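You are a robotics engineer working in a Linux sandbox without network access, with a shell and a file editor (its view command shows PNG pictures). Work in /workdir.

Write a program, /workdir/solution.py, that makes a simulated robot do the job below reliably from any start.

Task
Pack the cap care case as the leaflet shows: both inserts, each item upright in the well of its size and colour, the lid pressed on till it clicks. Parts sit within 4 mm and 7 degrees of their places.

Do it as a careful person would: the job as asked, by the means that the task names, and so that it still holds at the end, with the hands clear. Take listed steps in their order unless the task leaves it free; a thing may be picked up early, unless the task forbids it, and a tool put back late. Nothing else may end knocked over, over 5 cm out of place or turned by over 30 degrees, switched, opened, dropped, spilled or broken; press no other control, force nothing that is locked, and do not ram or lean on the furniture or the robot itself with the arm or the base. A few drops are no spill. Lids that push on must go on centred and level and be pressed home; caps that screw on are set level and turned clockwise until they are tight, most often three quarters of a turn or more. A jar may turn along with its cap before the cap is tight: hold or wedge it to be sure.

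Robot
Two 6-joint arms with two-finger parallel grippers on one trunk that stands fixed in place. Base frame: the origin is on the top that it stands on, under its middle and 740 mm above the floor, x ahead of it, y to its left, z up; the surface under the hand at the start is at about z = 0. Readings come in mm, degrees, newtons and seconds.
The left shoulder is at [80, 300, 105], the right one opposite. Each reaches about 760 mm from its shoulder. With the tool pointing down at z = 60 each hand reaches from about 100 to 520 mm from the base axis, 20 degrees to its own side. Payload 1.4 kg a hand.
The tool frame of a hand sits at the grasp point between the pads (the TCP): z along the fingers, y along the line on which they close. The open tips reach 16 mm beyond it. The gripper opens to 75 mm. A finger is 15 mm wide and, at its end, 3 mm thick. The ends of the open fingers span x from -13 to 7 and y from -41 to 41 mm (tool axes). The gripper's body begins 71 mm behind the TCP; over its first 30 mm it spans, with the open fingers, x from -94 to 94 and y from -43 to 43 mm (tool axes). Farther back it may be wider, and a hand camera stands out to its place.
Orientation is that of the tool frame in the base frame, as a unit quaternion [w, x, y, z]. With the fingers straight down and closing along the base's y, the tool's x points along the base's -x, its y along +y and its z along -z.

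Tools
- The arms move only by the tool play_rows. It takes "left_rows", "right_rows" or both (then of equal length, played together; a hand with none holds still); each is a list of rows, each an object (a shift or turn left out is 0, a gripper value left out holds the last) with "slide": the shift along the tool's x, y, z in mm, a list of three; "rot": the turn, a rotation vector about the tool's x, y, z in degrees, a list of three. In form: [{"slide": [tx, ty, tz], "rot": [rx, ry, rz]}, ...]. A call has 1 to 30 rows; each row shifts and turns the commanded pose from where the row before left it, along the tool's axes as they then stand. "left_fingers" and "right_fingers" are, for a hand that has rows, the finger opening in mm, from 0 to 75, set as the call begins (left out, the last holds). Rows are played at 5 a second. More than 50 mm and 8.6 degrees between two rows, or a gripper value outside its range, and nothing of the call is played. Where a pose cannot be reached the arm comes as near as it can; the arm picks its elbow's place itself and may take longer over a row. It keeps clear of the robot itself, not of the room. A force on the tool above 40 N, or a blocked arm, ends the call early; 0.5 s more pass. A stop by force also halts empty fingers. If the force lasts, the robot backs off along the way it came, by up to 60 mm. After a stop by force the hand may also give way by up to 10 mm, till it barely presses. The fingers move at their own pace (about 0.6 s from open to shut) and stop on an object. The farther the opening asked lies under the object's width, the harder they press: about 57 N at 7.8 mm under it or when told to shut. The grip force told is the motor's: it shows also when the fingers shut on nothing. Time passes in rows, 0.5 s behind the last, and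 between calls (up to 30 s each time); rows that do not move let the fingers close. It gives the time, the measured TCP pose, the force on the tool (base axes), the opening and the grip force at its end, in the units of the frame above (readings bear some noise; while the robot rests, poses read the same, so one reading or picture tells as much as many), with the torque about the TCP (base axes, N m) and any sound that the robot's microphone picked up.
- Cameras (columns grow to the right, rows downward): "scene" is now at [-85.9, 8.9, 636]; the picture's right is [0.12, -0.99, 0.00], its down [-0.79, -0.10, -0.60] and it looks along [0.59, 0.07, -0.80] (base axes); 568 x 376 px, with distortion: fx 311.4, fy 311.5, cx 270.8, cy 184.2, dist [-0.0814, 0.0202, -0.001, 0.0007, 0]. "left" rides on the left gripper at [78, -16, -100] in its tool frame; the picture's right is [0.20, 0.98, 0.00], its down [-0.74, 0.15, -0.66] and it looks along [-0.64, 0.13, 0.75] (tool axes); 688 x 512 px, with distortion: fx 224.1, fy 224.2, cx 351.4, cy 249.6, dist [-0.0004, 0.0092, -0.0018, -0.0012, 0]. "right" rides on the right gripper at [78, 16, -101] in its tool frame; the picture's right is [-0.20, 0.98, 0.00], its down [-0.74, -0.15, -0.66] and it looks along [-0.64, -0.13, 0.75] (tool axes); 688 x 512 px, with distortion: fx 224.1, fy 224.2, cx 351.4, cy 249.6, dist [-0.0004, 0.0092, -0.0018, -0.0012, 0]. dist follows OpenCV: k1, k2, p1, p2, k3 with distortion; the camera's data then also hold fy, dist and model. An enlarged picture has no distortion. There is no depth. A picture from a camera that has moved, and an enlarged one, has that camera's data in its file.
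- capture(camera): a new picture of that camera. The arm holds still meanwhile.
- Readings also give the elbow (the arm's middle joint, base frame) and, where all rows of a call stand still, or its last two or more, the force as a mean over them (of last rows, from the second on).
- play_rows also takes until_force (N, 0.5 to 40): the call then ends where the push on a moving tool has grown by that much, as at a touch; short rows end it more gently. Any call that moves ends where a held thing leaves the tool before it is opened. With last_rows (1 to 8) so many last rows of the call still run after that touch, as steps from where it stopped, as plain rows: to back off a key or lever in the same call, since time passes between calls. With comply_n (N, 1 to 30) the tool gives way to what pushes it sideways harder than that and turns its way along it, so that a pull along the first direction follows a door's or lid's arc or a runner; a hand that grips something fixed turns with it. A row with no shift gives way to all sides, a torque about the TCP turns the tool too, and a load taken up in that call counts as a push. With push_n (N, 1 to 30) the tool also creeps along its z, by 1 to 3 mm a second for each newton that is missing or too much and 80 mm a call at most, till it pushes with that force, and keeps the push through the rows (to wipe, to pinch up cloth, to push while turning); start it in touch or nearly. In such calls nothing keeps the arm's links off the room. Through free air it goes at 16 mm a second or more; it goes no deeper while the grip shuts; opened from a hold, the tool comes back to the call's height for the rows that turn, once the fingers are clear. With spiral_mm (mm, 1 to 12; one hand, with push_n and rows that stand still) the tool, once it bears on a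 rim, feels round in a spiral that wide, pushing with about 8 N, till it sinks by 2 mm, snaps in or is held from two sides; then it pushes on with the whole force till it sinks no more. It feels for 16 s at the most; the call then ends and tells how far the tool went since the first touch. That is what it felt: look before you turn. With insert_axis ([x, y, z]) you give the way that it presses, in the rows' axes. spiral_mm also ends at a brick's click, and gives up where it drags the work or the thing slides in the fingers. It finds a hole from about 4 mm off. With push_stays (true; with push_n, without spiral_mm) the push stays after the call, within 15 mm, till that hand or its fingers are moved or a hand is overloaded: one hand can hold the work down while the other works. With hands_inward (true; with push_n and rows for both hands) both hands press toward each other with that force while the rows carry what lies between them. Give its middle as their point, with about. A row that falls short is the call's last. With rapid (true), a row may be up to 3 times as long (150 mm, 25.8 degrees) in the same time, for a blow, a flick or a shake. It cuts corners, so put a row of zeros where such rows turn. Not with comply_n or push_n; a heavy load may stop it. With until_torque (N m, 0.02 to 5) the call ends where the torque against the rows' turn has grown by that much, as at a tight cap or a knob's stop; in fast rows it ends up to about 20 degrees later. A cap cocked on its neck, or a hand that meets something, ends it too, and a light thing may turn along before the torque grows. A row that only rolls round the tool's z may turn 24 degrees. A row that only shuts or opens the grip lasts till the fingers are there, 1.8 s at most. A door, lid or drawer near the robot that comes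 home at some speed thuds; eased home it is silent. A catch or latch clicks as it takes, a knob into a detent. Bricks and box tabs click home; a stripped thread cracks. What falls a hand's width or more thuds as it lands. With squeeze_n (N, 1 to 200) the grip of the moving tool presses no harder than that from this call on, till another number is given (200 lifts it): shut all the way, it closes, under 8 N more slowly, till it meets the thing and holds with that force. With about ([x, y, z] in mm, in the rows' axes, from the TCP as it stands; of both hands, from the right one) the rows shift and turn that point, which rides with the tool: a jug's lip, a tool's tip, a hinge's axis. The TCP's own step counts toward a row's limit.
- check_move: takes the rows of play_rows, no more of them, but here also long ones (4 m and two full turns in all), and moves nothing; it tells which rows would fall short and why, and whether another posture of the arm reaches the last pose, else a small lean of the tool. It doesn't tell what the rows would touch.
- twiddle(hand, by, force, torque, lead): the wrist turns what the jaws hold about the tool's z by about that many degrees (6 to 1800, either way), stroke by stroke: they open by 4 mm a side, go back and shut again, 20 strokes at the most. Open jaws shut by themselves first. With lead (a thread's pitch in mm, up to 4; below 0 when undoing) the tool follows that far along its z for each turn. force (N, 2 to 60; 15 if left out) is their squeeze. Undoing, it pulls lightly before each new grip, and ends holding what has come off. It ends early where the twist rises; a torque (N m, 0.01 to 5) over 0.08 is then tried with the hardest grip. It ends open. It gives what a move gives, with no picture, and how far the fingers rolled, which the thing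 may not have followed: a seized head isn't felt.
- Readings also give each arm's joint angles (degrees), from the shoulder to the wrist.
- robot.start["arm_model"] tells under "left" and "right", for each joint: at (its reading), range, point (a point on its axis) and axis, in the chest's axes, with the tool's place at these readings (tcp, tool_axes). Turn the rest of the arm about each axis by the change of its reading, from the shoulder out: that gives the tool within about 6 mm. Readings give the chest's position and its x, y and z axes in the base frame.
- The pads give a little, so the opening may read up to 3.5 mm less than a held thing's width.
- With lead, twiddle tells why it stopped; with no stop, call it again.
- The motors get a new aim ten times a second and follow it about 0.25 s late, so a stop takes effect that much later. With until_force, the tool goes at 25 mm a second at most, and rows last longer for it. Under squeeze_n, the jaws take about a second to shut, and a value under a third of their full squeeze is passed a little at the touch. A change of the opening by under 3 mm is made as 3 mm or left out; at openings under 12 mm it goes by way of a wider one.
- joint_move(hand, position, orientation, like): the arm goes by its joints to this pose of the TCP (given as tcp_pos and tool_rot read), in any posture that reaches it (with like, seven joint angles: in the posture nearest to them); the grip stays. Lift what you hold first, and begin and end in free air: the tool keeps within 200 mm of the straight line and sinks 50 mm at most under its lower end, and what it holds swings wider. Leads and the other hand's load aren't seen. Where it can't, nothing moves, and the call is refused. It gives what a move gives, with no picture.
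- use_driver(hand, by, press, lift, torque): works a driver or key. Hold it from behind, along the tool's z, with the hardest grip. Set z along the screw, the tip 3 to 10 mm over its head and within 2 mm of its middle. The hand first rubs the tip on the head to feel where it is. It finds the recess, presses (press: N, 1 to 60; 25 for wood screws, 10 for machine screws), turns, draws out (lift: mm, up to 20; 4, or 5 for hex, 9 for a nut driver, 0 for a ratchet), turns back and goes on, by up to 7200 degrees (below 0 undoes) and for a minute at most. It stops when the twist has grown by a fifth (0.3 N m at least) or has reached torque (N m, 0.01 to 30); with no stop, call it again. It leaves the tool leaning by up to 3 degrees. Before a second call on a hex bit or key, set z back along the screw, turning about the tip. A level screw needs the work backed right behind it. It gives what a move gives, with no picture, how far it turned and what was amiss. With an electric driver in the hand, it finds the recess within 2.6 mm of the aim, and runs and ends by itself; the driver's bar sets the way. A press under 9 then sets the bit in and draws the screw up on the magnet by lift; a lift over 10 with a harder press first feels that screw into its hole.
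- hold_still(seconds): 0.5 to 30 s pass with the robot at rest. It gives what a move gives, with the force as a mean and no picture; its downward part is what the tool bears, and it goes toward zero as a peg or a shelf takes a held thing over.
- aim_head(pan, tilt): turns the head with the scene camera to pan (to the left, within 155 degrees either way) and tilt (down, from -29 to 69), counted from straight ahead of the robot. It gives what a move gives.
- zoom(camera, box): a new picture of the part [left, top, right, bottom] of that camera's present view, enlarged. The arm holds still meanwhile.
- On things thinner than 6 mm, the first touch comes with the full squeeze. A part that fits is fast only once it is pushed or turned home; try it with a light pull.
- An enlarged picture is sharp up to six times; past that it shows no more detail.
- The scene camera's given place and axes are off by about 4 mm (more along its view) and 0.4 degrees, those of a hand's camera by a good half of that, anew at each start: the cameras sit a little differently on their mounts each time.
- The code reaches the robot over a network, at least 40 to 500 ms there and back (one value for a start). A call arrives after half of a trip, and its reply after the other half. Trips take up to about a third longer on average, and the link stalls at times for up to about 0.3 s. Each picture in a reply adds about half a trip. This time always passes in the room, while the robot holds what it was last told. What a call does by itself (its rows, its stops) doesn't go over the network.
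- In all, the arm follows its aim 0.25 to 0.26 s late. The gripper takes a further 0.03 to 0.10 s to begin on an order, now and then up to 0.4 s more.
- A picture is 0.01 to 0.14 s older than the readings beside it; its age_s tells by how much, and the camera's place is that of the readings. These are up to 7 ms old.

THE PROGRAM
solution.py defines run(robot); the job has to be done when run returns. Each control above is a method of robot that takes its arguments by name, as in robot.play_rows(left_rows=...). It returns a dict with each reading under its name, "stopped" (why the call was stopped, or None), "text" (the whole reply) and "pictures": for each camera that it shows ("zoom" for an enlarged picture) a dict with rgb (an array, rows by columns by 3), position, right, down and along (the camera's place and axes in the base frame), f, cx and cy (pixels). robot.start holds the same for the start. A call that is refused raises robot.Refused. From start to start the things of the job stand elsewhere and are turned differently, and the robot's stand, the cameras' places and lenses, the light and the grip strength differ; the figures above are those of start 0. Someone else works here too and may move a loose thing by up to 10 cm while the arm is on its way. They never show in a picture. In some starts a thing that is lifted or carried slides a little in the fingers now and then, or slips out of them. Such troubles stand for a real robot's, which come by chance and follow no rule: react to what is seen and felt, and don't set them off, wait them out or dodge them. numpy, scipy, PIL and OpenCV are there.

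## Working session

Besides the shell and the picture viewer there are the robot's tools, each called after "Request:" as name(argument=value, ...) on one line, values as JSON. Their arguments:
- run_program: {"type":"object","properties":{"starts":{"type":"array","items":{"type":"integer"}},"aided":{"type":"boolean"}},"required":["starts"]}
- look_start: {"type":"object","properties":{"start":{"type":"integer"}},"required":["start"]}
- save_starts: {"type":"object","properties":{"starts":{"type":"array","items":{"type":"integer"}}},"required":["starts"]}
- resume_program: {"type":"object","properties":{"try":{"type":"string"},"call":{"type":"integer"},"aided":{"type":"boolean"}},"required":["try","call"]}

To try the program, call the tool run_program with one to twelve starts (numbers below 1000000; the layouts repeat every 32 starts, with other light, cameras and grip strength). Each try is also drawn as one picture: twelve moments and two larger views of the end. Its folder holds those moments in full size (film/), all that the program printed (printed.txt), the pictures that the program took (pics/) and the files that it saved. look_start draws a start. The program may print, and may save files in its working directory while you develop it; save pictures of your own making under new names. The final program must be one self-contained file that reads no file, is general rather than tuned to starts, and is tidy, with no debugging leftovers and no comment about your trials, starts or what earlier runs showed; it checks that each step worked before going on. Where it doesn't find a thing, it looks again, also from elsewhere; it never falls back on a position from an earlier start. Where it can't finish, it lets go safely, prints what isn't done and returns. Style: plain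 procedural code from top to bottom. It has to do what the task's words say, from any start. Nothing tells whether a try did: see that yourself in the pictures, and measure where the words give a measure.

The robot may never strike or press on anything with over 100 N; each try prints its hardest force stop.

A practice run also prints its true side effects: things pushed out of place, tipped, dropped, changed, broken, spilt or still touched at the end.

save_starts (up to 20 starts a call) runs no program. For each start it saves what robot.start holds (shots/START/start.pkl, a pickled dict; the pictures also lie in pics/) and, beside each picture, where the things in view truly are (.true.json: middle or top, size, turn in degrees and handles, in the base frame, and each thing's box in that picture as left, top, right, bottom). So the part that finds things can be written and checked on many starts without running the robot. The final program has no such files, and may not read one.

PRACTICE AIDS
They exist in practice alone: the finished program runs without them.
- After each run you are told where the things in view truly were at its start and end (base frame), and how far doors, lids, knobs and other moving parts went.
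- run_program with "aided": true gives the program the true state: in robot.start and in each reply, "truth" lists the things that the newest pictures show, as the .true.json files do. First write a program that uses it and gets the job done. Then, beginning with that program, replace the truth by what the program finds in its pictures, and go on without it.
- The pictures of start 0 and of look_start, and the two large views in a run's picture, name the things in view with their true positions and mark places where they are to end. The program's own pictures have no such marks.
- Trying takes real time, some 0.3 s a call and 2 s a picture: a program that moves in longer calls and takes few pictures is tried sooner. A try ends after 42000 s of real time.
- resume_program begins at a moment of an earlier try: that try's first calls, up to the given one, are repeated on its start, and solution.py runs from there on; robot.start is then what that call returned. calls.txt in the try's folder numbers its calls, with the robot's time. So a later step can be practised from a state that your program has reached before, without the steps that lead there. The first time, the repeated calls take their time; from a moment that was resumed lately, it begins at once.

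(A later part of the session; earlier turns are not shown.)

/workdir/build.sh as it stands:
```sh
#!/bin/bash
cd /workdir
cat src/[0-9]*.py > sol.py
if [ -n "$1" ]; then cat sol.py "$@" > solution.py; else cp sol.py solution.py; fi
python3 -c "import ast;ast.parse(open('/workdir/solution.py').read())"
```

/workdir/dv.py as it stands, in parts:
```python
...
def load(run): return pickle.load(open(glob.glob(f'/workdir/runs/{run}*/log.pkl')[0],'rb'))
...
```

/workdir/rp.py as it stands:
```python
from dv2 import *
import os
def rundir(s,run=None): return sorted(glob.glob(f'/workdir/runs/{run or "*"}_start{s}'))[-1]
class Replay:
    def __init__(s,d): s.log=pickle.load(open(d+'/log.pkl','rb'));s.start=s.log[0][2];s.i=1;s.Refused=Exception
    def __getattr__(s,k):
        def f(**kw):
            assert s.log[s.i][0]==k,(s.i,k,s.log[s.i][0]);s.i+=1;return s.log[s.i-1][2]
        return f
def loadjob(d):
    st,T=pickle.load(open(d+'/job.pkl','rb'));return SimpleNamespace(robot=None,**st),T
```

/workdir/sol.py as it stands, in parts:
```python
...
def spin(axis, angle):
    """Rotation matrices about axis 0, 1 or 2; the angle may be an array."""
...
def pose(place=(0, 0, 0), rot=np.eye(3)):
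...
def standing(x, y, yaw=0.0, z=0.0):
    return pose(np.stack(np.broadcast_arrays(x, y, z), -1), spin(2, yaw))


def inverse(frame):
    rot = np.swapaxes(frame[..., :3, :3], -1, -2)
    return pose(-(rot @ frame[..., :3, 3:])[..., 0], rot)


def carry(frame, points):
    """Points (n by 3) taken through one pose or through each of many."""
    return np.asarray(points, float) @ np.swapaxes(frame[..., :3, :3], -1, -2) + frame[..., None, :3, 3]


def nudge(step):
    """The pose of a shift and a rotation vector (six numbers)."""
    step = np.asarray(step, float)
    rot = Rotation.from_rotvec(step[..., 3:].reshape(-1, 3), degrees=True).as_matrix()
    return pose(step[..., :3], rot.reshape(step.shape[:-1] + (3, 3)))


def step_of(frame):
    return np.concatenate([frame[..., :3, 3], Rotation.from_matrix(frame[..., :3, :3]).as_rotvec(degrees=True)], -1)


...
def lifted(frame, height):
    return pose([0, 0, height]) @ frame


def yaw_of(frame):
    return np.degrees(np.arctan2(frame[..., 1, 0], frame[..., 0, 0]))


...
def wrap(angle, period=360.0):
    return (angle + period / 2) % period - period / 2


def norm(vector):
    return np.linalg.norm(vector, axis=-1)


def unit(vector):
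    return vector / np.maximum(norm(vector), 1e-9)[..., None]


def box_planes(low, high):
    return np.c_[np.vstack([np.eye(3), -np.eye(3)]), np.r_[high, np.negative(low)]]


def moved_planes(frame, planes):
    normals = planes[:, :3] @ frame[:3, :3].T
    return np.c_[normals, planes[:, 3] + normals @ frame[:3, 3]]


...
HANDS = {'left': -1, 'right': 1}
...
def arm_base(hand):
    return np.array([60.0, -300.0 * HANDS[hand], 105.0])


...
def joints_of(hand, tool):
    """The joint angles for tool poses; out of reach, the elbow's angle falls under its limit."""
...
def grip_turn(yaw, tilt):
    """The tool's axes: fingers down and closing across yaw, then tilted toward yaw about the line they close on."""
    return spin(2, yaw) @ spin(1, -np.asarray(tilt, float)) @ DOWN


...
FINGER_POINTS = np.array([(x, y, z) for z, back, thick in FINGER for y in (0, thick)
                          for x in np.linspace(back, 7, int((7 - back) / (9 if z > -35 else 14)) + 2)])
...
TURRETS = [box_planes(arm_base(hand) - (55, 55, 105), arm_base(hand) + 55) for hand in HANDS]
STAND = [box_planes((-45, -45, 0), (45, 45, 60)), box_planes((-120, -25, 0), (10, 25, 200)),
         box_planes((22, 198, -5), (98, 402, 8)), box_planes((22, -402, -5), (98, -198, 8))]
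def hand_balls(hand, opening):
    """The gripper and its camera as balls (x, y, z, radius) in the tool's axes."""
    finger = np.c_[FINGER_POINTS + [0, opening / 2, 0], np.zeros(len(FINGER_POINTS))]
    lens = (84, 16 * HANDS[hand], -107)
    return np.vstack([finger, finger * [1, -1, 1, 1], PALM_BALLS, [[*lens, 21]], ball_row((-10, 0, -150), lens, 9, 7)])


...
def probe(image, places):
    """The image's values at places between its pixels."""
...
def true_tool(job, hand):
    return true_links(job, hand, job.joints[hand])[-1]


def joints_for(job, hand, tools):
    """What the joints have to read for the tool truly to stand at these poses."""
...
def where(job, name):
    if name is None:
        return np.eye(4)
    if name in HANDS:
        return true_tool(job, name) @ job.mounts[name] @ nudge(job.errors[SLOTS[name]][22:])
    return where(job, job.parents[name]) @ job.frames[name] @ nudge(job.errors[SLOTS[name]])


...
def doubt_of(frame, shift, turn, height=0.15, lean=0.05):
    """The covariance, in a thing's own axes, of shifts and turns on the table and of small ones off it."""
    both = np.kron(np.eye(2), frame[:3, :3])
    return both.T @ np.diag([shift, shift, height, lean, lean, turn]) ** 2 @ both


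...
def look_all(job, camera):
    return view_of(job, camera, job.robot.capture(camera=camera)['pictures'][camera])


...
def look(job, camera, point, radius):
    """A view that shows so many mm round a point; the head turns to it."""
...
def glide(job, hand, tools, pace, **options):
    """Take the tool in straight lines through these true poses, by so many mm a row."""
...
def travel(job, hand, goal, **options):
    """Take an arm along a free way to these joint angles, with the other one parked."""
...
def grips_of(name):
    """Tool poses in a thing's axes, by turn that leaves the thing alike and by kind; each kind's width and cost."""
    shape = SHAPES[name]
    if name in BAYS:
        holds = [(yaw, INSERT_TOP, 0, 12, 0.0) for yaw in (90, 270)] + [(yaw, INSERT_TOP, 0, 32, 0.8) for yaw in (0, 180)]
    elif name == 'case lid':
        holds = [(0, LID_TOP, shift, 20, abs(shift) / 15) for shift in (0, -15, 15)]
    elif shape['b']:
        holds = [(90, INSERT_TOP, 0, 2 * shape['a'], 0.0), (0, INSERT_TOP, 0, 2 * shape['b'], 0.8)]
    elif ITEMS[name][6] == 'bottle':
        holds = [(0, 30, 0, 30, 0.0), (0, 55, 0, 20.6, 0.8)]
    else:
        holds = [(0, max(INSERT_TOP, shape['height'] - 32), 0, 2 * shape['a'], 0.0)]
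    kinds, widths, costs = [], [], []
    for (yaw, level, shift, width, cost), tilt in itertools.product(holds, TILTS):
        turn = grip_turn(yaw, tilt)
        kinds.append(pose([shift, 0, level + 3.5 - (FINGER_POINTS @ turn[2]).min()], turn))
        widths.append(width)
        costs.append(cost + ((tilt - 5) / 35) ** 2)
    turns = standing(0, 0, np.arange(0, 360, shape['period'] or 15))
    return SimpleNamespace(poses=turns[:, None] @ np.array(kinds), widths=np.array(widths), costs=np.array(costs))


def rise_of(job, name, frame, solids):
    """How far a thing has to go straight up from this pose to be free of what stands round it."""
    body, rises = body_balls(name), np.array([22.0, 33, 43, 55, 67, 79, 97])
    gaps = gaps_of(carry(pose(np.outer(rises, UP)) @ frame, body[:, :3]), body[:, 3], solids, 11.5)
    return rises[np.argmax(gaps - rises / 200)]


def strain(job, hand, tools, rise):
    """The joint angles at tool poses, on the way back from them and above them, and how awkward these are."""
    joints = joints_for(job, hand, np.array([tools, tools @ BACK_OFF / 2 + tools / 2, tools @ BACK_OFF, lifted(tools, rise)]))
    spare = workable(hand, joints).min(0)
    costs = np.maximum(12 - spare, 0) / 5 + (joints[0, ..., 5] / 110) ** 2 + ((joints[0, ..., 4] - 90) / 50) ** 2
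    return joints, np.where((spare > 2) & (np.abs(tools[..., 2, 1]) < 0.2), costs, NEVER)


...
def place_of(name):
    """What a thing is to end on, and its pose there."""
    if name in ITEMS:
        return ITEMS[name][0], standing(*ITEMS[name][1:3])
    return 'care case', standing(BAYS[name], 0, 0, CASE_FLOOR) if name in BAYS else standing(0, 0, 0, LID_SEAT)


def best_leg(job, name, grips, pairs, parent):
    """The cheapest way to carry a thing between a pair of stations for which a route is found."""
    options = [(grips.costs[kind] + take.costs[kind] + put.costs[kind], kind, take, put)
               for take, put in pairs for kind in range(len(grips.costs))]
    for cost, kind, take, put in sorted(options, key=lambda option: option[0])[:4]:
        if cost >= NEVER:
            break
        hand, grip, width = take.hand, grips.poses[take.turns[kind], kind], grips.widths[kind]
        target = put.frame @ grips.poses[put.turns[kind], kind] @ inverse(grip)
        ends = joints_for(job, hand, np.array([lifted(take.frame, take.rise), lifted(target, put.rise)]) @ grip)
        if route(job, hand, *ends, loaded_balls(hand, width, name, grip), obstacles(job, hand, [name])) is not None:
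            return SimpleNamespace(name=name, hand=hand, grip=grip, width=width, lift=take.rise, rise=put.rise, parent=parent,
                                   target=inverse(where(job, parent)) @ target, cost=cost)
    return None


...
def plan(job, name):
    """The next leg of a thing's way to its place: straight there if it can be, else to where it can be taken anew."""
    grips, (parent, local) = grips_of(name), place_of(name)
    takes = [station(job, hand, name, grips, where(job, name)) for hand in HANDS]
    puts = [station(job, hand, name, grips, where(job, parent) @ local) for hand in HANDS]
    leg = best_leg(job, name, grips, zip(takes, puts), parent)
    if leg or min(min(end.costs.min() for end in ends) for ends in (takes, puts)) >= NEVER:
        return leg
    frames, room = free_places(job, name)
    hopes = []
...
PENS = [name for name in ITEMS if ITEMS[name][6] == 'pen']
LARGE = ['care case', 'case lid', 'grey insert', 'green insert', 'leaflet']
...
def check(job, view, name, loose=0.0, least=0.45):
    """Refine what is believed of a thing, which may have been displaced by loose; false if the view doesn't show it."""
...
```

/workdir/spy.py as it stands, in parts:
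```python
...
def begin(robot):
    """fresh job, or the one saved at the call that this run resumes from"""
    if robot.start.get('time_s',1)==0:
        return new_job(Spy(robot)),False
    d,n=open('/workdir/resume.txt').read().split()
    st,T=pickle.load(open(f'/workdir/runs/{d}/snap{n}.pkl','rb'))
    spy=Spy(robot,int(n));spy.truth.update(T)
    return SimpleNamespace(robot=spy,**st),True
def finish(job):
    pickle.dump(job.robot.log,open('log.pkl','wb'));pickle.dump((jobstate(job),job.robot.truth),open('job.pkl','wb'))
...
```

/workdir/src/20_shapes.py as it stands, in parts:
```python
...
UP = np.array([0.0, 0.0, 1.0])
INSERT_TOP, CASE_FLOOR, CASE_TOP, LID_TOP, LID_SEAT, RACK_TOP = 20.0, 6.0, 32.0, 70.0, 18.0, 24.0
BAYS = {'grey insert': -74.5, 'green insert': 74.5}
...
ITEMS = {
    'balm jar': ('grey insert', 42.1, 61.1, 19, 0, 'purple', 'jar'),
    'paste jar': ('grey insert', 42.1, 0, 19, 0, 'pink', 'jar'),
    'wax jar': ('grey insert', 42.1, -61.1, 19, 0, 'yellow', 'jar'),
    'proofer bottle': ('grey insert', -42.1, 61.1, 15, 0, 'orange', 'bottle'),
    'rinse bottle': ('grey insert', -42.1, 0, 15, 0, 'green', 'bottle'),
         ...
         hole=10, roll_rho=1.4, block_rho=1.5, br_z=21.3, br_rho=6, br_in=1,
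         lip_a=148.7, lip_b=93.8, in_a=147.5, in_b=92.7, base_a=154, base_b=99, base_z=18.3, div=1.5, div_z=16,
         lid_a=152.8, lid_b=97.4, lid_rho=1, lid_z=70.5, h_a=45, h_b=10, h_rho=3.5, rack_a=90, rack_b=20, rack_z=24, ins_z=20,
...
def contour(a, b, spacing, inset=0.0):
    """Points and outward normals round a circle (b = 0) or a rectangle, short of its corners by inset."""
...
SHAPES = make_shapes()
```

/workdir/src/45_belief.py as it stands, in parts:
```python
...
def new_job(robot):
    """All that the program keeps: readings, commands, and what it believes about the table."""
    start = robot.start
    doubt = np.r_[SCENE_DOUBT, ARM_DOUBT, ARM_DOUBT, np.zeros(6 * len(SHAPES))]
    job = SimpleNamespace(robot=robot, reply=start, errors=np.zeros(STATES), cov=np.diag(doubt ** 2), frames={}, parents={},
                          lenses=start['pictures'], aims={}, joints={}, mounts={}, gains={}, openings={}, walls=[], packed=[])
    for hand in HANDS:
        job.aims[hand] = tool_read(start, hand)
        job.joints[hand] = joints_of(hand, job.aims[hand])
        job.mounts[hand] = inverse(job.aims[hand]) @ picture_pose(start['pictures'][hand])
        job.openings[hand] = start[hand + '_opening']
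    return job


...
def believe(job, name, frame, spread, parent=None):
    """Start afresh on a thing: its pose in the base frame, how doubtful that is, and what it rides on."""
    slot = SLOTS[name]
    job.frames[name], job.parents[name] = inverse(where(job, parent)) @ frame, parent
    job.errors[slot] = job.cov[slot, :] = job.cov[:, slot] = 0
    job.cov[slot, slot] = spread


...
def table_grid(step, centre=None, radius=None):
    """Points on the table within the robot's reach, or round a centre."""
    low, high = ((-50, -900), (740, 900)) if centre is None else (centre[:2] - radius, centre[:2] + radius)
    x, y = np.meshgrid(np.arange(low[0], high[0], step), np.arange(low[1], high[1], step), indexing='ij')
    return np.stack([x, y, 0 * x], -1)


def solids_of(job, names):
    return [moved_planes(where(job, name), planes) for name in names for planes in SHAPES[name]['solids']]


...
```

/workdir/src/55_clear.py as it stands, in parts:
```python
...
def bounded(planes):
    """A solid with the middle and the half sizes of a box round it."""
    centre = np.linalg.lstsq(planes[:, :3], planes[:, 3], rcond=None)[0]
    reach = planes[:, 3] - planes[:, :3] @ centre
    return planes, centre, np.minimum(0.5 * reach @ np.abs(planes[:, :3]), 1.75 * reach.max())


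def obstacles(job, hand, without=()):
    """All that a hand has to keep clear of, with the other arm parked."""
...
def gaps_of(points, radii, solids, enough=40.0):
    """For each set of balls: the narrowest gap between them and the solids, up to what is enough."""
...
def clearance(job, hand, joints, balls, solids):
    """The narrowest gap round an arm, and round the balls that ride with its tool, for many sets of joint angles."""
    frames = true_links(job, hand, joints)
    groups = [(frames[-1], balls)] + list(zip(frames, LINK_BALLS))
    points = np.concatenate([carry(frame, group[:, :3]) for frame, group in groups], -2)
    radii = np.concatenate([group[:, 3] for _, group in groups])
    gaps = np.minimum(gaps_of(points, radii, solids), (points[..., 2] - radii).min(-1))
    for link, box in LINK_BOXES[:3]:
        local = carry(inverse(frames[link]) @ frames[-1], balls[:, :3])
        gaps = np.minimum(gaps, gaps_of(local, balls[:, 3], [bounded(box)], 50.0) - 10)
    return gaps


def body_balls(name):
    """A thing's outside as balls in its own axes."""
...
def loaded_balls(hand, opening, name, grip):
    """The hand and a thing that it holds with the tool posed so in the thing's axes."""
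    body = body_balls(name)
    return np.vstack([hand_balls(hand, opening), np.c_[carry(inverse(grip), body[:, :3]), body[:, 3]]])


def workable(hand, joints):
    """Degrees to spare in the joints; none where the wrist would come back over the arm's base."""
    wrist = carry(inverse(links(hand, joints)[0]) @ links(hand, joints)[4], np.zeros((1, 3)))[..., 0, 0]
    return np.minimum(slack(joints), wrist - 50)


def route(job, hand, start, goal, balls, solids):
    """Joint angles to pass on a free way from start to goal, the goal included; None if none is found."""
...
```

```bash
cd /workdir; cat > e15.py <<'E'
def tr(job,n):
    t=job.robot.truth[n];return t['centre'],t['yaw'],t['tilt']
def run(robot):
    job,res=begin(robot)
    try:
        hand,name='left','case lid'
        f=where(job,name);d=unit((f[:3,3]-arm_base(hand))*[1,1,0]);yaw=np.degrees(np.arctan2(d[1],d[0]))
        turn=grip_turn(yaw,22)
        tool=pose(f[:3,3]-45*d+(LID_TOP-(FINGER_POINTS@turn[2]).min())*UP,turn)
        print(joints_of(hand,tool),tr(job,name))
        print(travel(job,hand,joints_for(job,hand,lifted(tool,25)),fingers=45))
        check(job,look_all(job,hand),name,doubt_of(f,4,4))
        glide(job,hand,lifted(tool,6),4)
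        glide(job,hand,lifted(tool,-8),2,until_force=6)
        print(job.reply['stopped'],job.reply[hand+'_ft_force'],(true_tool(job,hand)-tool)[:3,3])
        for push in (6,12):
            t0=true_tool(job,hand)
            glide(job,hand,pose(-50*d)@t0,4,push_n=push)
            print(job.reply['text'][:300])
            print(push,job.reply['stopped'],job.reply[hand+'_ft_force'],(true_tool(job,hand)-t0)[:3,3])
            look_all(job,hand);print(tr(job,name))
        glide(job,hand,lifted(true_tool(job,hand),40),8)
        look_all(job,hand);print(tr(job,name))
    finally: finish(job)
E
./build.sh spy.py e15.py; cat resume.txt
```

```text
018_start32 33
```

Request:
resume_program(try="018_start32", call=33, aided=true)

```text
start 32: the program crashed; ended at 67 s after 0 calls; force stops 0; side effects: none; picture: runs/027_start32/film.png
truly, at the start (base frame, mm): care case middle [349.0, 182.0, 16.0], turned -91.0 degrees; grey insert middle [533.0, -165.0, 21.0], turned -93.0 degrees; wash bottle middle [171.0, 244.0, 39.0], turned 99.0 degrees; rinse bottle middle [493.0, 334.0, 39.0], turned -136.0 degrees; proofer bottle middle [239.0, 504.0, 39.0], turned -73.0 degrees; wax jar middle [324.0, 600.0, 22.0], turned 83.0 degrees; balm jar middle [329.0, 396.0, 22.0], turned 19.0 degrees; green insert middle [548.0, -349.0, 21.0], turned -90.0 degrees; red fabric pen middle [342.0, -100.0, 44.0], turned -79.0 degrees; black fabric pen middle [351.0, -144.0, 44.0], turned -79.0 degrees; purple fabric pen middle [360.0, -188.0, 44.0], turned -79.0 degrees; teal fabric pen middle [369.0, -232.0, 44.0], turned -79.0 degrees; suede eraser middle [154.0, 67.0, 22.0], turned -112.0 degrees; sweatband tape middle [150.0, -108.0, 21.0], turned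 87.0 degrees; felt brush middle [188.0, -297.0, 22.0], turned 178.0 degrees; stain soap middle [142.0, -205.0, 22.0], turned 37.0 degrees
truly, at the end (base frame, mm): care case middle [349.0, 182.0, 16.0], turned -91.0 degrees; grey insert middle [533.0, -165.0, 21.0], turned -93.0 degrees; wash bottle middle [171.0, 244.0, 39.0], turned 99.0 degrees; rinse bottle middle [493.0, 334.0, 39.0], turned -136.0 degrees; wax jar middle [324.0, 600.0, 22.0], turned 83.0 degrees; balm jar middle [329.0, 396.0, 22.0], turned 19.0 degrees; green insert middle [548.0, -349.0, 21.0], turned -90.0 degrees; red fabric pen middle [342.0, -100.0, 44.0], turned -79.0 degrees; black fabric pen middle [351.0, -144.0, 44.0], turned -79.0 degrees; purple fabric pen middle [360.0, -188.0, 44.0], turned -79.0 degrees; teal fabric pen middle [369.0, -232.0, 44.0], turned -79.0 degrees; suede eraser middle [154.0, 67.0, 22.0], turned -112.0 degrees; sweatband tape middle [150.0, -108.0, 21.0], turned 87.0 degrees; felt brush middle [188.0, -297.0, 22.0], turned 178.0 degrees; stain soap middle [142.0, -205.0, 22.0], turned 37.0 degrees; lint refill middle [244.0, -123.0, 30.0], turned -5.0 degrees
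Traceback (most recent call last):
  File "solution.py", line 1691, in run
    print(joints_of(hand,tool),tr(job,name))
                               ~~^^^^^^^^^^
  File "solution.py", line 1683, in tr
    t=job.robot.truth[n];return t['centre'],t['yaw'],t['tilt']
      ~~~~~~~~~~~~~~~^^^
KeyError: 'case lid'
```

```bash
cd /workdir; python3 - <<'E'
s=open('e15.py').read()
s=s.replace("def tr(job,n):\n","def tr(job,n):\n    look(job,'scene',where(job,n)[:3,3]+50*UP,200)\n    if n not in job.robot.truth: return None\n")
s=s.replace("look_all(job,hand);print","print")
open('e15.py','w').write(s)
E
./build.sh spy.py e15.py
```

```text
(no output)
```

Request:
resume_program(try="018_start32", call=33, aided=true)

```text
start 32: the program ran to its end; ended at 94 s after 16 calls; force stops 0; side effects: case lid is still touched; picture: runs/028_start32/film.png
truly, at the start (base frame, mm): care case middle [349.0, 182.0, 16.0], turned -91.0 degrees; grey insert middle [533.0, -165.0, 21.0], turned -93.0 degrees; wash bottle middle [171.0, 244.0, 39.0], turned 99.0 degrees; rinse bottle middle [493.0, 334.0, 39.0], turned -136.0 degrees; proofer bottle middle [239.0, 504.0, 39.0], turned -73.0 degrees; wax jar middle [324.0, 600.0, 22.0], turned 83.0 degrees; balm jar middle [329.0, 396.0, 22.0], turned 19.0 degrees; green insert middle [548.0, -349.0, 21.0], turned -90.0 degrees; red fabric pen middle [342.0, -100.0, 44.0], turned -79.0 degrees; black fabric pen middle [351.0, -144.0, 44.0], turned -79.0 degrees; purple fabric pen middle [360.0, -188.0, 44.0], turned -79.0 degrees; teal fabric pen middle [369.0, -232.0, 44.0], turned -79.0 degrees; suede eraser middle [154.0, 67.0, 22.0], turned -112.0 degrees; sweatband tape middle [150.0, -108.0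, 21.0], turned 87.0 degrees; felt brush middle [188.0, -297.0, 22.0], turned 178.0 degrees; stain soap middle [142.0, -205.0, 22.0], turned 37.0 degrees
truly, at the end (base frame, mm): care case middle [349.0, 182.0, 16.0], turned -91.0 degrees; grey insert middle [533.0, -165.0, 21.0], turned -93.0 degrees; wash bottle middle [171.0, 244.0, 39.0], turned 99.0 degrees; rinse bottle middle [493.0, 334.0, 39.0], turned -136.0 degrees; paste jar middle [186.0, 387.0, 22.0], turned 6.0 degrees; balm jar middle [329.0, 396.0, 22.0], turned 19.0 degrees; green insert middle [548.0, -349.0, 21.0], turned -90.0 degrees; red fabric pen middle [342.0, -100.0, 44.0], turned -79.0 degrees; black fabric pen middle [351.0, -144.0, 44.0], turned -79.0 degrees; purple fabric pen middle [360.0, -188.0, 44.0], turned -79.0 degrees; teal fabric pen middle [369.0, -232.0, 44.0], turned -79.0 degrees; suede eraser middle [154.0, 67.0, 22.0], turned -112.0 degrees; lint refill middle [244.0, -123.0, 30.0], turned -5.0 degrees; case lid middle [522.0, 544.0, 47.0], turned -59.0 degrees; cap care case leaflet middle [634.0, 140.0, 133.0], turned -90.0 degrees
[-27.5  44.   52.4  61.5  90.   -0. ] None
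True
  [38] check left case lid q 0.49 share 0.74 surprise 4
stopped in row 3 (left hand): the force on the tool changed by as much as was asked; the commanded pose now lies on the row's line, as far along as the tool got [3.6, 2.1, 1.7] [-0.4  1.3  4.9]
time_s: 85.4
left_tcp_pos: [497.7, 535.1, 91.2]
left_tool_rot: [0.256, -0.239, 0.934, 0.073]
left_ft_force: [5.3, 1.5, 4.4]
left_moment: [0.08, 0.06, -0.05]
left_opening: 45.1
left_finger_force: 0.1
left_joint angles: [-27.9, 31.8, 0.0, 74.1, 43.2, 91.2, 0.5]
left_elbow: [201.1, 373.9, 328.9]
right_
6 None [5.3, 1.5, 4.4] [-7.4 -3.3 -2.9]
None
time_s: 89.8
left_tcp_pos: [493.4, 533.5, 88.9]
left_tool_rot: [0.32, -0.235, 0.914, 0.087]
left_ft_force: [3.9, 1.0, 8.7]
left_moment: [0.08, 0.02, 0.01]
left_opening: 45.1
left_finger_force: 0.1
left_joint angles: [-28.0, 24.0, 0.0, 89.4, 27.8, 91.1, 0.4]
left_elbow: [173.0, 360.1, 346.0]
right_tc
12 None [3.9, 1.0, 8.7] [-4.3 -1.6 -2.5]
None
None
```

```bash
cd /workdir; python3 - <<'E'
from rp import *
log=pickle.load(open('runs/028_start32/log.pkl','rb'))
for i,(k,kw,r) in enumerate(log):
    if k=='play_rows' and i>6:
        rows=kw['left_rows'];print(i,len(rows),rows[0],{a:b for a,b in kw.items() if a!='left_rows'},r['left_tcp_pos'],r['left_joint angles'],r['left_ft_force'],r['stopped'])
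        print('   ',[l for l in r['text'].split('\n') if not l.startswith(('left_','right_','chest','head','time','truth'))][:3])
job,T=loadjob('runs/028_start32');print(where(job,'case lid')[:3,3],yaw_of(where(job,'case lid')))
E
```

```text
7 6 {'slide': [0.7, -0.3, 1.7], 'rot': [0.0, -0.1, 0.0]} {'until_force': 6} [504.9, 538.3, 93.9] [-27.8, 44.2, 0.0, 50.8, 62.6, 91.3, 1.1] [3.6, 2.1, 1.7] stopped in row 3 (left hand): the force on the tool changed by as much as was asked; the commanded pose now lies on the row's line, as far along as the tool got
    ["left joints allow a turn about the tool's z of: [120.0, -120.0]", "stopped in row 3 (left hand): the force on the tool changed by as much as was asked; the commanded pose now lies on the row's line, as far along as the tool got"]
8 13 {'slide': [3.5, 0.1, -1.4], 'rot': [-0.0, 0.0, 0.0]} {'push_n': 6} [497.7, 535.1, 91.2] [-27.9, 31.8, 0.0, 74.1, 43.2, 91.2, 0.5] [5.3, 1.5, 4.4] None
    ["left joints allow a turn about the tool's z of: [120.0, -120.0]"]
11 13 {'slide': [3.3, 0.1, -1.9], 'rot': [-0.0, 0.0, 0.0]} {'push_n': 12} [493.4, 533.5, 88.9] [-28.0, 24.0, 0.0, 89.4, 27.8, 91.1, 0.4] [3.9, 1.0, 8.7] None
    ["left joints allow a turn about the tool's z of: [120.0, -120.0]"]
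14 6 {'slide': [-4.1, 0.1, -5.2], 'rot': [0.0, -0.0, -0.0]} {} [469.2, 521.3, 91.1] [-28.0, 26.2, 0.0, 81.8, 43.2, 91.1, 0.3] [-1.4, -1.1, 1.3] None
    ["left joints allow a turn about the tool's z of: [120.0, -120.0]"]
[546.04 553.08   0.03] 119.39382917867486
```

View /workdir/runs/028_start32/film.png

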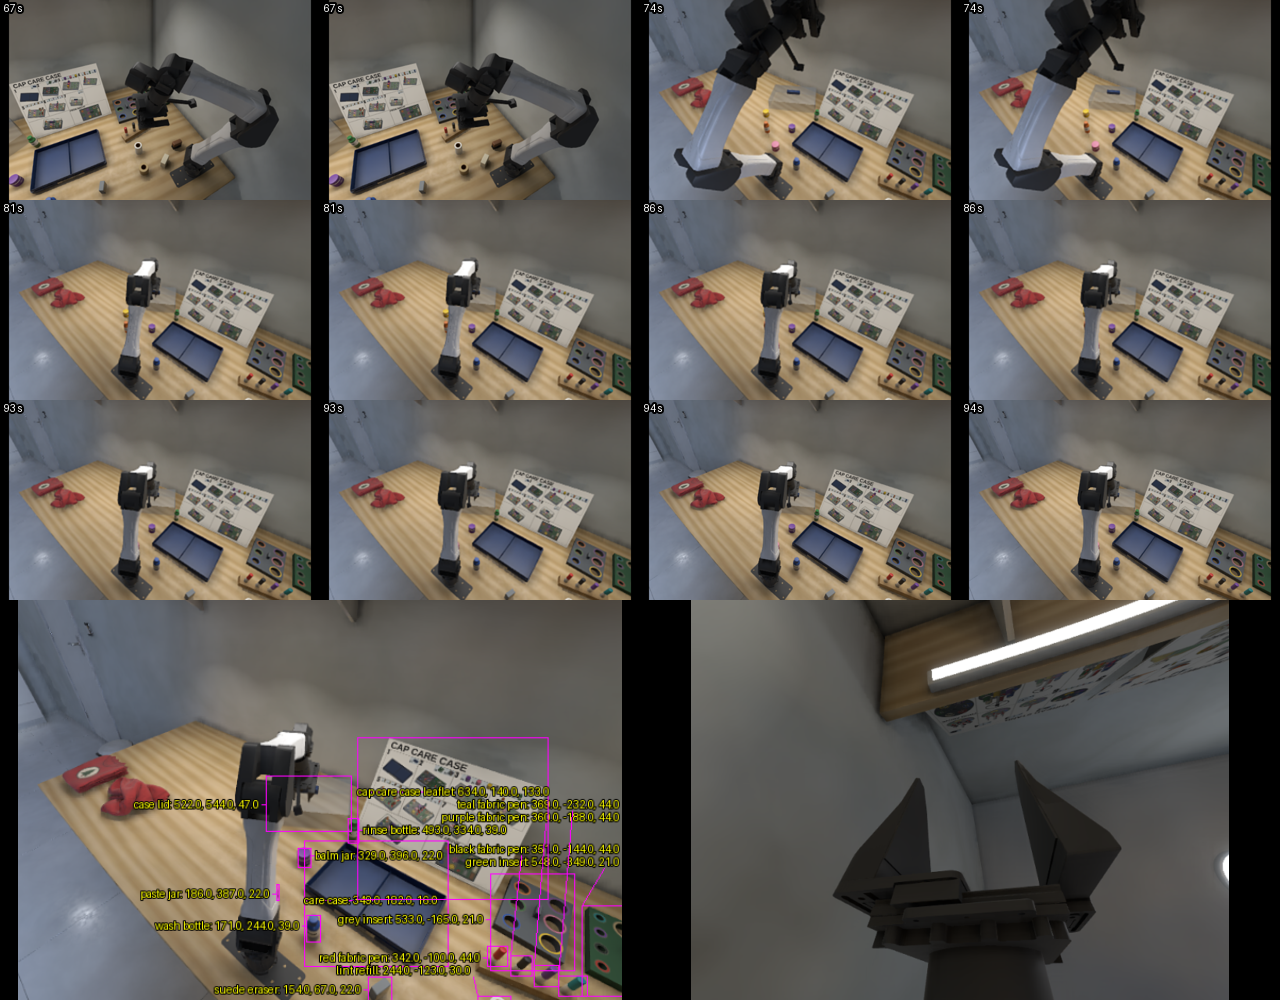

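```bash
cd /workdir
sed -i 's/lip_a=148.7, lip_b=93.8, in_a=147.5, in_b=92.7, base_a=154, base_b=99, base_z=18.3, div=1.5, div_z=16/lip_a=148.6, lip_b=93.75, in_a=147.4, in_b=92.6, base_a=153.8, base_b=98.6, base_z=18.5, div=1.3, div_z=16.2/' src/20_shapes.py
sed -i 's/\[bounded(box)\], 50.0) - 10)/[bounded(box)], 60.0) - 20)/' src/55_clear.py
cat > src/65_plan.py <<'E'
# ---------------------------------------------------------------- choosing grips

TILTS = (-40, -30, -15, 0, 8, 16, 24, 31, 38, 44, 50)
LEANS = (0, -8, 8, -16, 16, -24, 24)
GAPE, RELEASE = 15.0, 7.0
BACK_OFF = pose([0, 0, -55])
NEVER = 1e3


def grips_of(name):
    """Tool poses in a thing's axes, by turn that leaves the thing alike and by kind; each kind's width and cost."""
    shape = SHAPES[name]
    if name in BAYS:
        holds = [(yaw, INSERT_TOP, 0, 12, 0.0) for yaw in (90, 270)] + [(yaw, INSERT_TOP, 0, 32, 0.8) for yaw in (0, 180)]
    elif name == 'case lid':
        holds = [(0, LID_TOP, shift, 20, abs(shift) / 15) for shift in (0, -15, 15)]
    elif shape['b']:
        holds = [(yaw, INSERT_TOP + up, 0, 2 * shape[side], cost + up / 6)
                 for yaw, side, cost in ((90, 'a', 0.0), (0, 'b', 0.8)) for up in (0, 5)]
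    elif ITEMS[name][6] == 'bottle':
        holds = [(0, 30, 0, 30, 0.0), (0, 55, 0, 20.6, 1.2)]
    else:
        holds = [(0, max(INSERT_TOP, shape['height'] - 32) + up, 0, 2 * shape['a'], up / 6) for up in (0, 5)]
    kinds, widths, costs = [], [], []
    for (yaw, level, shift, width, cost), tilt in itertools.product(holds, TILTS):
        turn = grip_turn(yaw, tilt)
        kinds.append(pose([shift, 0, level + 3.5 - (FINGER_POINTS @ turn[2]).min()], turn))
        widths.append(width)
        costs.append(cost + ((tilt - 5) / 35) ** 2)
    turns = standing(0, 0, np.arange(0, 360, shape['period'] or 15))
    return SimpleNamespace(poses=turns[:, None] @ np.array(kinds), widths=np.array(widths), costs=np.array(costs))


def leaning(grips, lean):
    """The tool poses for pinching a handle aslant, which reaches farther; the thing comes square as it is lifted."""
    pivot = pose(grips.poses[..., :3, 3] - 8 * UP)
    axis = np.cross(grips.poses[..., :3, 1], UP)
    tools = pivot @ nudge(np.concatenate([0 * axis, lean * axis], -1)) @ inverse(pivot) @ grips.poses
    return pose(np.outer((grips.widths / 2 + 5) * abs(np.sin(np.radians(lean))), UP)) @ tools


def aloft(name, frame, tool, grip, rise):
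    """Where the tool takes a thing that it has pinched, for it to hang that high over where it stood."""
    held = tool @ inverse(grip)
    dip = held[2, 3] - carry(held, body_balls(name)[:, :3])[:, 2].min()
    return pose(frame[:3, 3] - held[:3, 3] + (rise + dip) * UP) @ tool


def rise_of(name, frame, solids):
    """How far a thing has to go straight up from this pose to be free of what stands round it."""
    body, rises = body_balls(name), np.array([22.0, 33, 43, 55, 67, 79, 97])
    gaps = gaps_of(carry(pose(np.outer(rises, UP)) @ frame, body[:, :3]), body[:, 3], solids, 11.5)
    return rises[np.argmax(gaps - rises / 200)]


def strain(job, hand, tools, rise):
    """The joint angles at tool poses, on the way back from them and above them, and how awkward these are."""
    joints = joints_for(job, hand, np.array([tools, tools @ BACK_OFF / 2 + tools / 2, tools @ BACK_OFF, lifted(tools, rise)]))
    spare = workable(hand, joints)
    costs = (np.maximum(20 - spare[[0, 3]], 0) ** 2).mean(0) / 60 + (joints[0, ..., 5] / 110) ** 2 + ((joints[0, ..., 4] - 90) / 50) ** 2
    return joints, np.where(spare.min(0) > 2, costs, NEVER)


def station(job, hand, name, grips, frame, gape, kinds=True, leans=(0,)):
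    """What it costs to take a thing, or to let it go, at this pose: for each kind of grip, at its best turn and lean."""
    solids = obstacles(job, hand, [name])
    itself = [bounded(moved_planes(frame, planes)) for planes in SHAPES[name]['solids']]
    poses = np.concatenate([leaning(grips, lean) for lean in leans])
    rise, tools = rise_of(name, frame, solids), frame @ poses
    joints, costs = strain(job, hand, tools, rise)
    costs += np.repeat(np.square(leans) / 130, len(grips.poses))[:, None]
    costs = np.where(kinds & np.tile(np.abs((frame @ grips.poses)[..., 2, 1]) < 0.2, (len(leans), 1)), costs, NEVER)
    for width in set(grips.widths):
        for stage in range(4):
            pick = (costs < NEVER) & (grips.widths == width)
            if pick.any():
                balls = hand_balls(hand, width + gape * (stage < 3))
                costs[pick] += NEVER * (clearance(job, hand, joints[stage, pick], balls, solids + itself * (stage < 3)) < 1)
        pick = (costs < NEVER) & (grips.widths == width)
        if pick.any():
            room = clearance(job, hand, joints_for(job, hand, lifted(tools[pick], 6)), hand_balls(hand, width + gape), solids)
            costs[pick] += np.maximum(9.5 - room, 0) / 3
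    best, kinds = costs.argmin(0), np.arange(len(grips.widths))
    return SimpleNamespace(hand=hand, frame=frame, rise=rise, costs=costs.min(0), reaches=poses[best, kinds],
                           grips=grips.poses[best % len(grips.poses), kinds])


def place_of(name):
    """What a thing is to end on, and its pose there."""
    if name in ITEMS:
        return ITEMS[name][0], standing(*ITEMS[name][1:3])
    return 'care case', standing(BAYS[name], 0, 0, CASE_FLOOR) if name in BAYS else standing(0, 0, 0, LID_SEAT)


def best_leg(job, name, grips, pairs, parent):
    """The cheapest way to carry a thing between a pair of stations for which a route is found."""
    options = [(grips.costs[kind] + take.costs[kind] + put.costs[kind] + 2 * job.mishaps.count((name, take.hand, kind)), kind, take, put)
               for take, put in pairs for kind in range(len(grips.costs))]
    for cost, kind, take, put in sorted(options, key=lambda option: option[0])[:4]:
        if cost >= NEVER:
            break
        hand, grip, width, reach = take.hand, take.grips[kind], grips.widths[kind], take.reaches[kind]
        target = put.frame @ put.grips[kind] @ inverse(grip)
        ends = joints_for(job, hand, np.array([aloft(name, take.frame, take.frame @ reach, grip, take.rise), lifted(target, put.rise) @ grip]))
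        balls = loaded_balls(hand, width, name, grip)
        if workable(hand, ends).min() > 1 and route(job, hand, *ends, balls, obstacles(job, hand, [name])) is not None:
            return SimpleNamespace(name=name, hand=hand, kind=kind, grip=grip, reach=reach, width=width, lift=take.rise, rise=put.rise,
                                   parent=parent, target=inverse(where(job, parent)) @ target, cost=cost)
    return None


def stopovers(job, name):
    """Upright poses where a thing may stand for a while, the room round each, and what it then rides on."""
    shape, grid = SHAPES[name], table_grid(5)
    points = grid.reshape(-1, 3) + 8 * UP
    free = cv2.resize(job.bare, grid.shape[1::-1]).ravel() > -0.5
    case = moved_planes(where(job, 'care case'), box_planes((-154, -99, 0), (154, 99, CASE_TOP)))
    for planes in STAND + TURRETS + job.walls + solids_of(job, set(job.frames) - {name}) + [case]:
        free &= (planes[:, :3] @ points.T - planes[:, 3:]).max(0) > 0
    distance = 5 * cv2.distanceTransform(np.uint8(free.reshape(grid.shape[:2])), cv2.DIST_L2, 5) - 3
    x, y, _ = grid[::4, ::4][distance[::4, ::4] > min(shape['a'], shape['b'] or shape['a'])].T
    frames = standing(x[:, None], y[:, None], np.arange(0, shape['period'] or 1, 15 if name in LARGE else 30)).reshape(-1, 4, 4)
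    frames = frames[np.minimum(*[norm(frames[:, :2, 3] - arm_base(hand)[:2]) for hand in HANDS]) < 560]
    outline = np.vstack([contour(shape['a'] * part, shape['b'] * part, 12)[0] for part in ((1, 0.6, 0.2) if name in LARGE else (1,))])
    room = probe(distance, (carry(frames, outline) - grid[0, 0])[..., 1::-1] / 5).min(-1)
    frames, room = frames[room > 8], np.minimum(room[room > 8], 60)
    bays = [standing(x, 0, turn, CASE_FLOOR) for insert, x in BAYS.items() for turn in (0, 180) if name in BAYS and insert not in job.packed]
    frames = np.concatenate([frames, where(job, 'care case') @ np.reshape(bays, (-1, 4, 4))])
    return frames, np.r_[room, [8] * len(bays)], [None] * len(room) + ['care case'] * len(bays)


def hope_of(job, grips, ends, frames):
    """A quick guess at the cost of a leg between one of some stations and each of many poses."""
    hope = np.full(len(frames), NEVER)
    for end in ends:
        kinds = np.argsort(end.costs + grips.costs)[:min(10, (end.costs < NEVER).sum())]
        near = norm(frames[:, :2, 3] - arm_base(end.hand)[:2]) < 600
        if len(kinds) and near.any():
            costs = strain(job, end.hand, frames[near, None, None] @ grips.poses[::1 + len(grips.poses) // 12, kinds], 25)[1].min(1)
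            hope[near] = np.minimum(hope[near], (costs + end.costs[kinds] + grips.costs[kinds]).min(1))
    return hope


def plan(job, name):
    """The next leg of a thing's way to its place: straight there if it can be, else to where it can be taken anew."""
    grips, (parent, local) = grips_of(name), place_of(name)
    takes = [station(job, hand, name, grips, where(job, name), GAPE, leans=LEANS if name in LARGE else (0,)) for hand in HANDS]
    puts = [station(job, hand, name, grips, where(job, parent) @ local, RELEASE) for hand in HANDS]
    direct = best_leg(job, name, grips, zip(takes, puts), parent)
    if direct and direct.cost < 6 or min(min(end.costs.min() for end in ends) for ends in (takes, puts)) >= NEVER:
        return direct
    frames, room, parents = stopovers(job, name)
    chosen = np.flatnonzero((np.random.default_rng(0).random(len(frames)) < 2500 / len(frames)) | (room == 8))
    frames, room = frames[chosen], room[chosen]
    hope = hope_of(job, grips, takes, frames) + hope_of(job, grips, puts, frames) + 20 / room
    best, least = direct, direct.cost - 1 if direct else NEVER
    for _ in range(25):
        if not len(hope) or hope.min() >= least:
            break
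        index = np.argmin(hope)
        frame = frames[index]
        hope[(norm(frames[:, :3, 3] - frame[:3, 3]) < 45) & (np.abs(wrap(yaw_of(frames) - yaw_of(frame))) < 20)] = NEVER
        onward = min((station(job, put.hand, name, grips, frame, GAPE, put.costs < NEVER).costs + put.costs + grips.costs).min() for put in puts)
        if onward < least:
            pairs = [(take, station(job, take.hand, name, grips, frame, RELEASE, take.costs < NEVER)) for take in takes]
            leg = best_leg(job, name, grips, pairs, parents[chosen[index]])
            if leg and leg.cost + onward + 20 / room[index] < least:
                best, least = leg, leg.cost + onward + 20 / room[index] - 1.5
    return best


E
sed -i 's/walls=\[\], packed=\[\])/walls=[], packed=[], mishaps=[])/' src/45_belief.py
./build.sh
cat > h8.py <<'E'
from rp import *
ORDER=[n for n in ITEMS if n!='lint refill' and n not in PENS]+['lint refill']+PENS+['case lid']
def tiltof(G): return float(np.degrees(np.arctan2(-G[2,0],-G[2,2])))
def sim(s,verbose=False):
    job,T=loadjob(rundir(s,'01[567]'));out=[];t0=time.time();job.mishaps=[]
    if -job.walls[0][3,3]<600: job.walls[0][3,3]=-740
    for n in sorted(BAYS,key=lambda n:-(where(job,'care case')@place_of(n)[1])[1,3])+ORDER:
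        for hop in range(4):
            t=time.time();leg=plan(job,n);p,l=place_of(n)
            if leg is None:
                g=grips_of(n)
                ok=[[int((station(job,h,n,g,f,gp,leans=ls).costs<NEVER).sum()) for h in HANDS] for f,gp,ls in ((where(job,n),GAPE,LEANS if n in LARGE else (0,)),(where(job,p)@l,RELEASE,(0,)))]
                out.append(f'FAIL {n} {ok} at {where(job,n)[:2,3].round()} {yaw_of(where(job,n)):.0f}');believe(job,n,where(job,p)@l,np.eye(6),p);break
            lean=norm(step_of(inverse(leg.grip)@leg.reach)[3:])
            done=leg.parent==p and norm(leg.target[:3,3]-l[:3,3])<1 and (n not in BAYS or abs(yaw_of(leg.target))<1)
            if verbose: print(n,leg.hand,'tilt',round(tiltof(leg.grip)),'lean',round(lean),'w',leg.width,'cost',round(leg.cost,1),leg.parent,leg.lift,leg.rise,round(time.time()-t,1))
            elif not done or leg.cost>5 or lean>1: out.append(f'{n[:5]}:{"" if done else "R" if leg.parent is None else "B"}{leg.hand[0]} t{tiltof(leg.grip):.0f}{f" L{lean:.0f}" if lean>1 else ""} c{leg.cost:.1f}')
            believe(job,n,where(job,leg.parent)@leg.target,np.eye(6),leg.parent)
            if done: break
        job.packed.append(n)
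    print(s,s%32,f'{time.time()-t0:.0f}s',' | '.join(out),flush=True)
if __name__=='__main__':
    for s in sys.argv[1:]: sim(int(s),len(sys.argv)==2)
E
export OMP_NUM_THREADS=1 OPENBLAS_NUM_THREADS=1; timeout 550 python3 h8.py 32 > /tmp/a.txt 2>&1 & OMP_NUM_THREADS=1 timeout 550 python3 h8.py 53 > /tmp/b.txt 2>&1; wait; cat /tmp/a.txt /tmp/b.txt
```

```text
grey insert right tilt 50 lean 0 w 32 cost 4.7 care case 22.0 43.0 0.6
green insert right tilt 31 lean 0 w 12 cost 1.1 care case 22.0 43.0 0.2
balm jar left tilt 8 lean 0 w 38 cost 0.0 grey insert 22.0 33.0 0.4
paste jar left tilt 8 lean 0 w 38 cost 0.3 grey insert 22.0 33.0 0.6
wax jar left tilt 8 lean 0 w 38 cost 0.0 grey insert 22.0 33.0 0.4
proofer bottle left tilt 8 lean 0 w 30.0 cost 0.0 grey insert 22.0 33.0 0.3
rinse bottle left tilt 8 lean 0 w 30.0 cost 0.1 grey insert 22.0 33.0 1.3
wash bottle left tilt 0 lean 0 w 30.0 cost 0.2 grey insert 22.0 33.0 0.3
stain soap left tilt 31 lean 0 w 22 cost 2.2 green insert 22.0 43.0 0.2
felt brush left tilt 44 lean 0 w 22 cost 3.2 green insert 22.0 43.0 0.2
sweatband tape left tilt 8 lean 0 w 40 cost 0.0 green insert 22.0 33.0 1.3
suede eraser left tilt 0 lean 0 w 18 cost 0.3 green insert 22.0 33.0 0.3
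lint refill left tilt 16 lean 0 w 34 cost 0.1 green insert 22.0 43.0 0.6
teal fabric pen right tilt 38 lean 0 w 14 cost 1.0 green insert 33.0 33.0 0.3
purple fabric pen left tilt 38 lean 0 w 14 cost 0.9 green insert 33.0 33.0 0.7
black fabric pen left tilt 31 lean 0 w 14 cost 0.6 green insert 33.0 33.0 1.1
red fabric pen left tilt 24 lean 0 w 14 cost 0.3 green insert 33.0 33.0 0.5
case lid left tilt 16 lean 24 w 20 cost 7.4 care case 22.0 67.0 4.2
32 0 14s 
grey insert right tilt 38 lean 0 w 12 cost 1.2 care case 22.0 43.0 0.5
green insert right tilt 50 lean 24 w 12 cost 6.7 care case 22.0 43.0 0.3
balm jar right tilt 16 lean 0 w 38 cost 0.1 grey insert 22.0 33.0 0.3
paste jar right tilt 16 lean 0 w 38 cost 0.3 grey insert 22.0 33.0 0.5
wax jar right tilt 8 lean 0 w 38 cost 0.0 grey insert 22.0 33.0 0.5
proofer bottle right tilt 8 lean 0 w 30.0 cost 0.0 grey insert 22.0 33.0 0.5
rinse bottle right tilt 8 lean 0 w 30.0 cost 0.0 grey insert 22.0 33.0 0.4
wash bottle right tilt 8 lean 0 w 30.0 cost 0.0 grey insert 22.0 33.0 0.4
stain soap right tilt 8 lean 0 w 46 cost 1.2 green insert 22.0 43.0 0.1
felt brush right tilt 0 lean 0 w 22 cost 1.6 green insert 22.0 43.0 0.1
sweatband tape right tilt 16 lean 0 w 40 cost 0.1 green insert 22.0 33.0 0.3
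suede eraser right tilt 0 lean 0 w 18 cost 1.5 green insert 22.0 33.0 0.3
lint refill right tilt 8 lean 0 w 34 cost 0.1 green insert 22.0 43.0 1.8
teal fabric pen right tilt 24 lean 0 w 14 cost 0.3 green insert 33.0 33.0 0.3
purple fabric pen right tilt 16 lean 0 w 14 cost 0.1 green insert 33.0 33.0 0.7
black fabric pen right tilt 16 lean 0 w 14 cost 0.1 green insert 33.0 33.0 0.4
red fabric pen right tilt 8 lean 0 w 14 cost 0.1 green insert 33.0 33.0 0.4
53 21 9s FAIL case lid [[32, 6], [0, 0]] at [436. 200.] 68
```

```bash
cd /workdir; python3 - <<'E'
from rp import *
for z in (107,125,145,165,185):
  for lean in (0,8,16):
    r=np.arange(180,520,30.)
    T=pose(np.c_[60+r,-300+0*r,z+0*r],spin(1,-lean)@grip_turn(90,0))
    q=joints_of('right',T);print(z,lean,'q4',q[:,3].round(),'q3',q[[0,-3,-2,-1],2].round())
print(r)
E
```

```text
107 0 q4 [ 75.  73.  72.  71.  72.  73.  75.  78.  82.  89. 104. 102.] q3 [ 125.   46. -104. -126.]
107 8 q4 [70. 67. 65. 63. 63. 63. 64. 66. 69. 73. 79. 96.] q3 [ 130.   65.   50. -101.]
107 16 q4 [65. 61. 57. 55. 54. 53. 54. 55. 56. 59. 63. 69.] q3 [135.  79.  68.  54.]
125 0 q4 [ 79.  77.  76.  75.  76.  77.  79.  82.  87.  95. 106. 104.] q3 [ 120.   38. -111. -132.]
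125 8 q4 [74. 71. 69. 67. 67. 67. 68. 70. 73. 78. 85. 98.] q3 [ 125.   60.   42. -108.]
125 16 q4 [68. 65. 62. 59. 58. 57. 58. 59. 61. 63. 67. 74.] q3 [130.  75.  63.  47.]
145 0 q4 [ 83.  81.  80.  80.  80.  82.  84.  87.  92. 105. 107. 106.] q3 [ 116.   21. -119. -141.]
145 8 q4 [78. 75. 73. 72. 72. 72. 73. 75. 78. 83. 93. 99.] q3 [ 120.   53.   30. -116.]
145 16 q4 [73. 69. 66. 64. 63. 62. 62. 63. 65. 68. 73. 80.] q3 [126.  70.  57.  38.]
165 0 q4 [ 88.  86.  85.  85.  85.  86.  89.  93.  99. 111. 109. 108.] q3 [ 111. -108. -128. -149.]
165 8 q4 [ 82.  79.  78.  76.  76.  76.  78.  80.  83.  89. 103. 101.] q3 [ 115.   44. -105. -124.]
165 16 q4 [77. 73. 70. 68. 67. 67. 67. 68. 70. 73. 78. 92.] q3 [120.  64.  49.  18.]
185 0 q4 [ 92.  90.  89.  89.  90.  91.  94.  99. 110. 113. 111. 109.] q3 [ 105. -117. -137. -159.]
185 8 q4 [ 86.  84.  82.  81.  81.  81.  83.  85.  89.  98. 105. 103.] q3 [ 110.   31. -114. -134.]
185 16 q4 [81. 77. 75. 73. 72. 71. 72. 73. 75. 79. 85. 96.] q3 [ 115.   57.   39. -109.]
[180. 210. 240. 270. 300. 330. 360. 390. 420. 450. 480. 510.]
```

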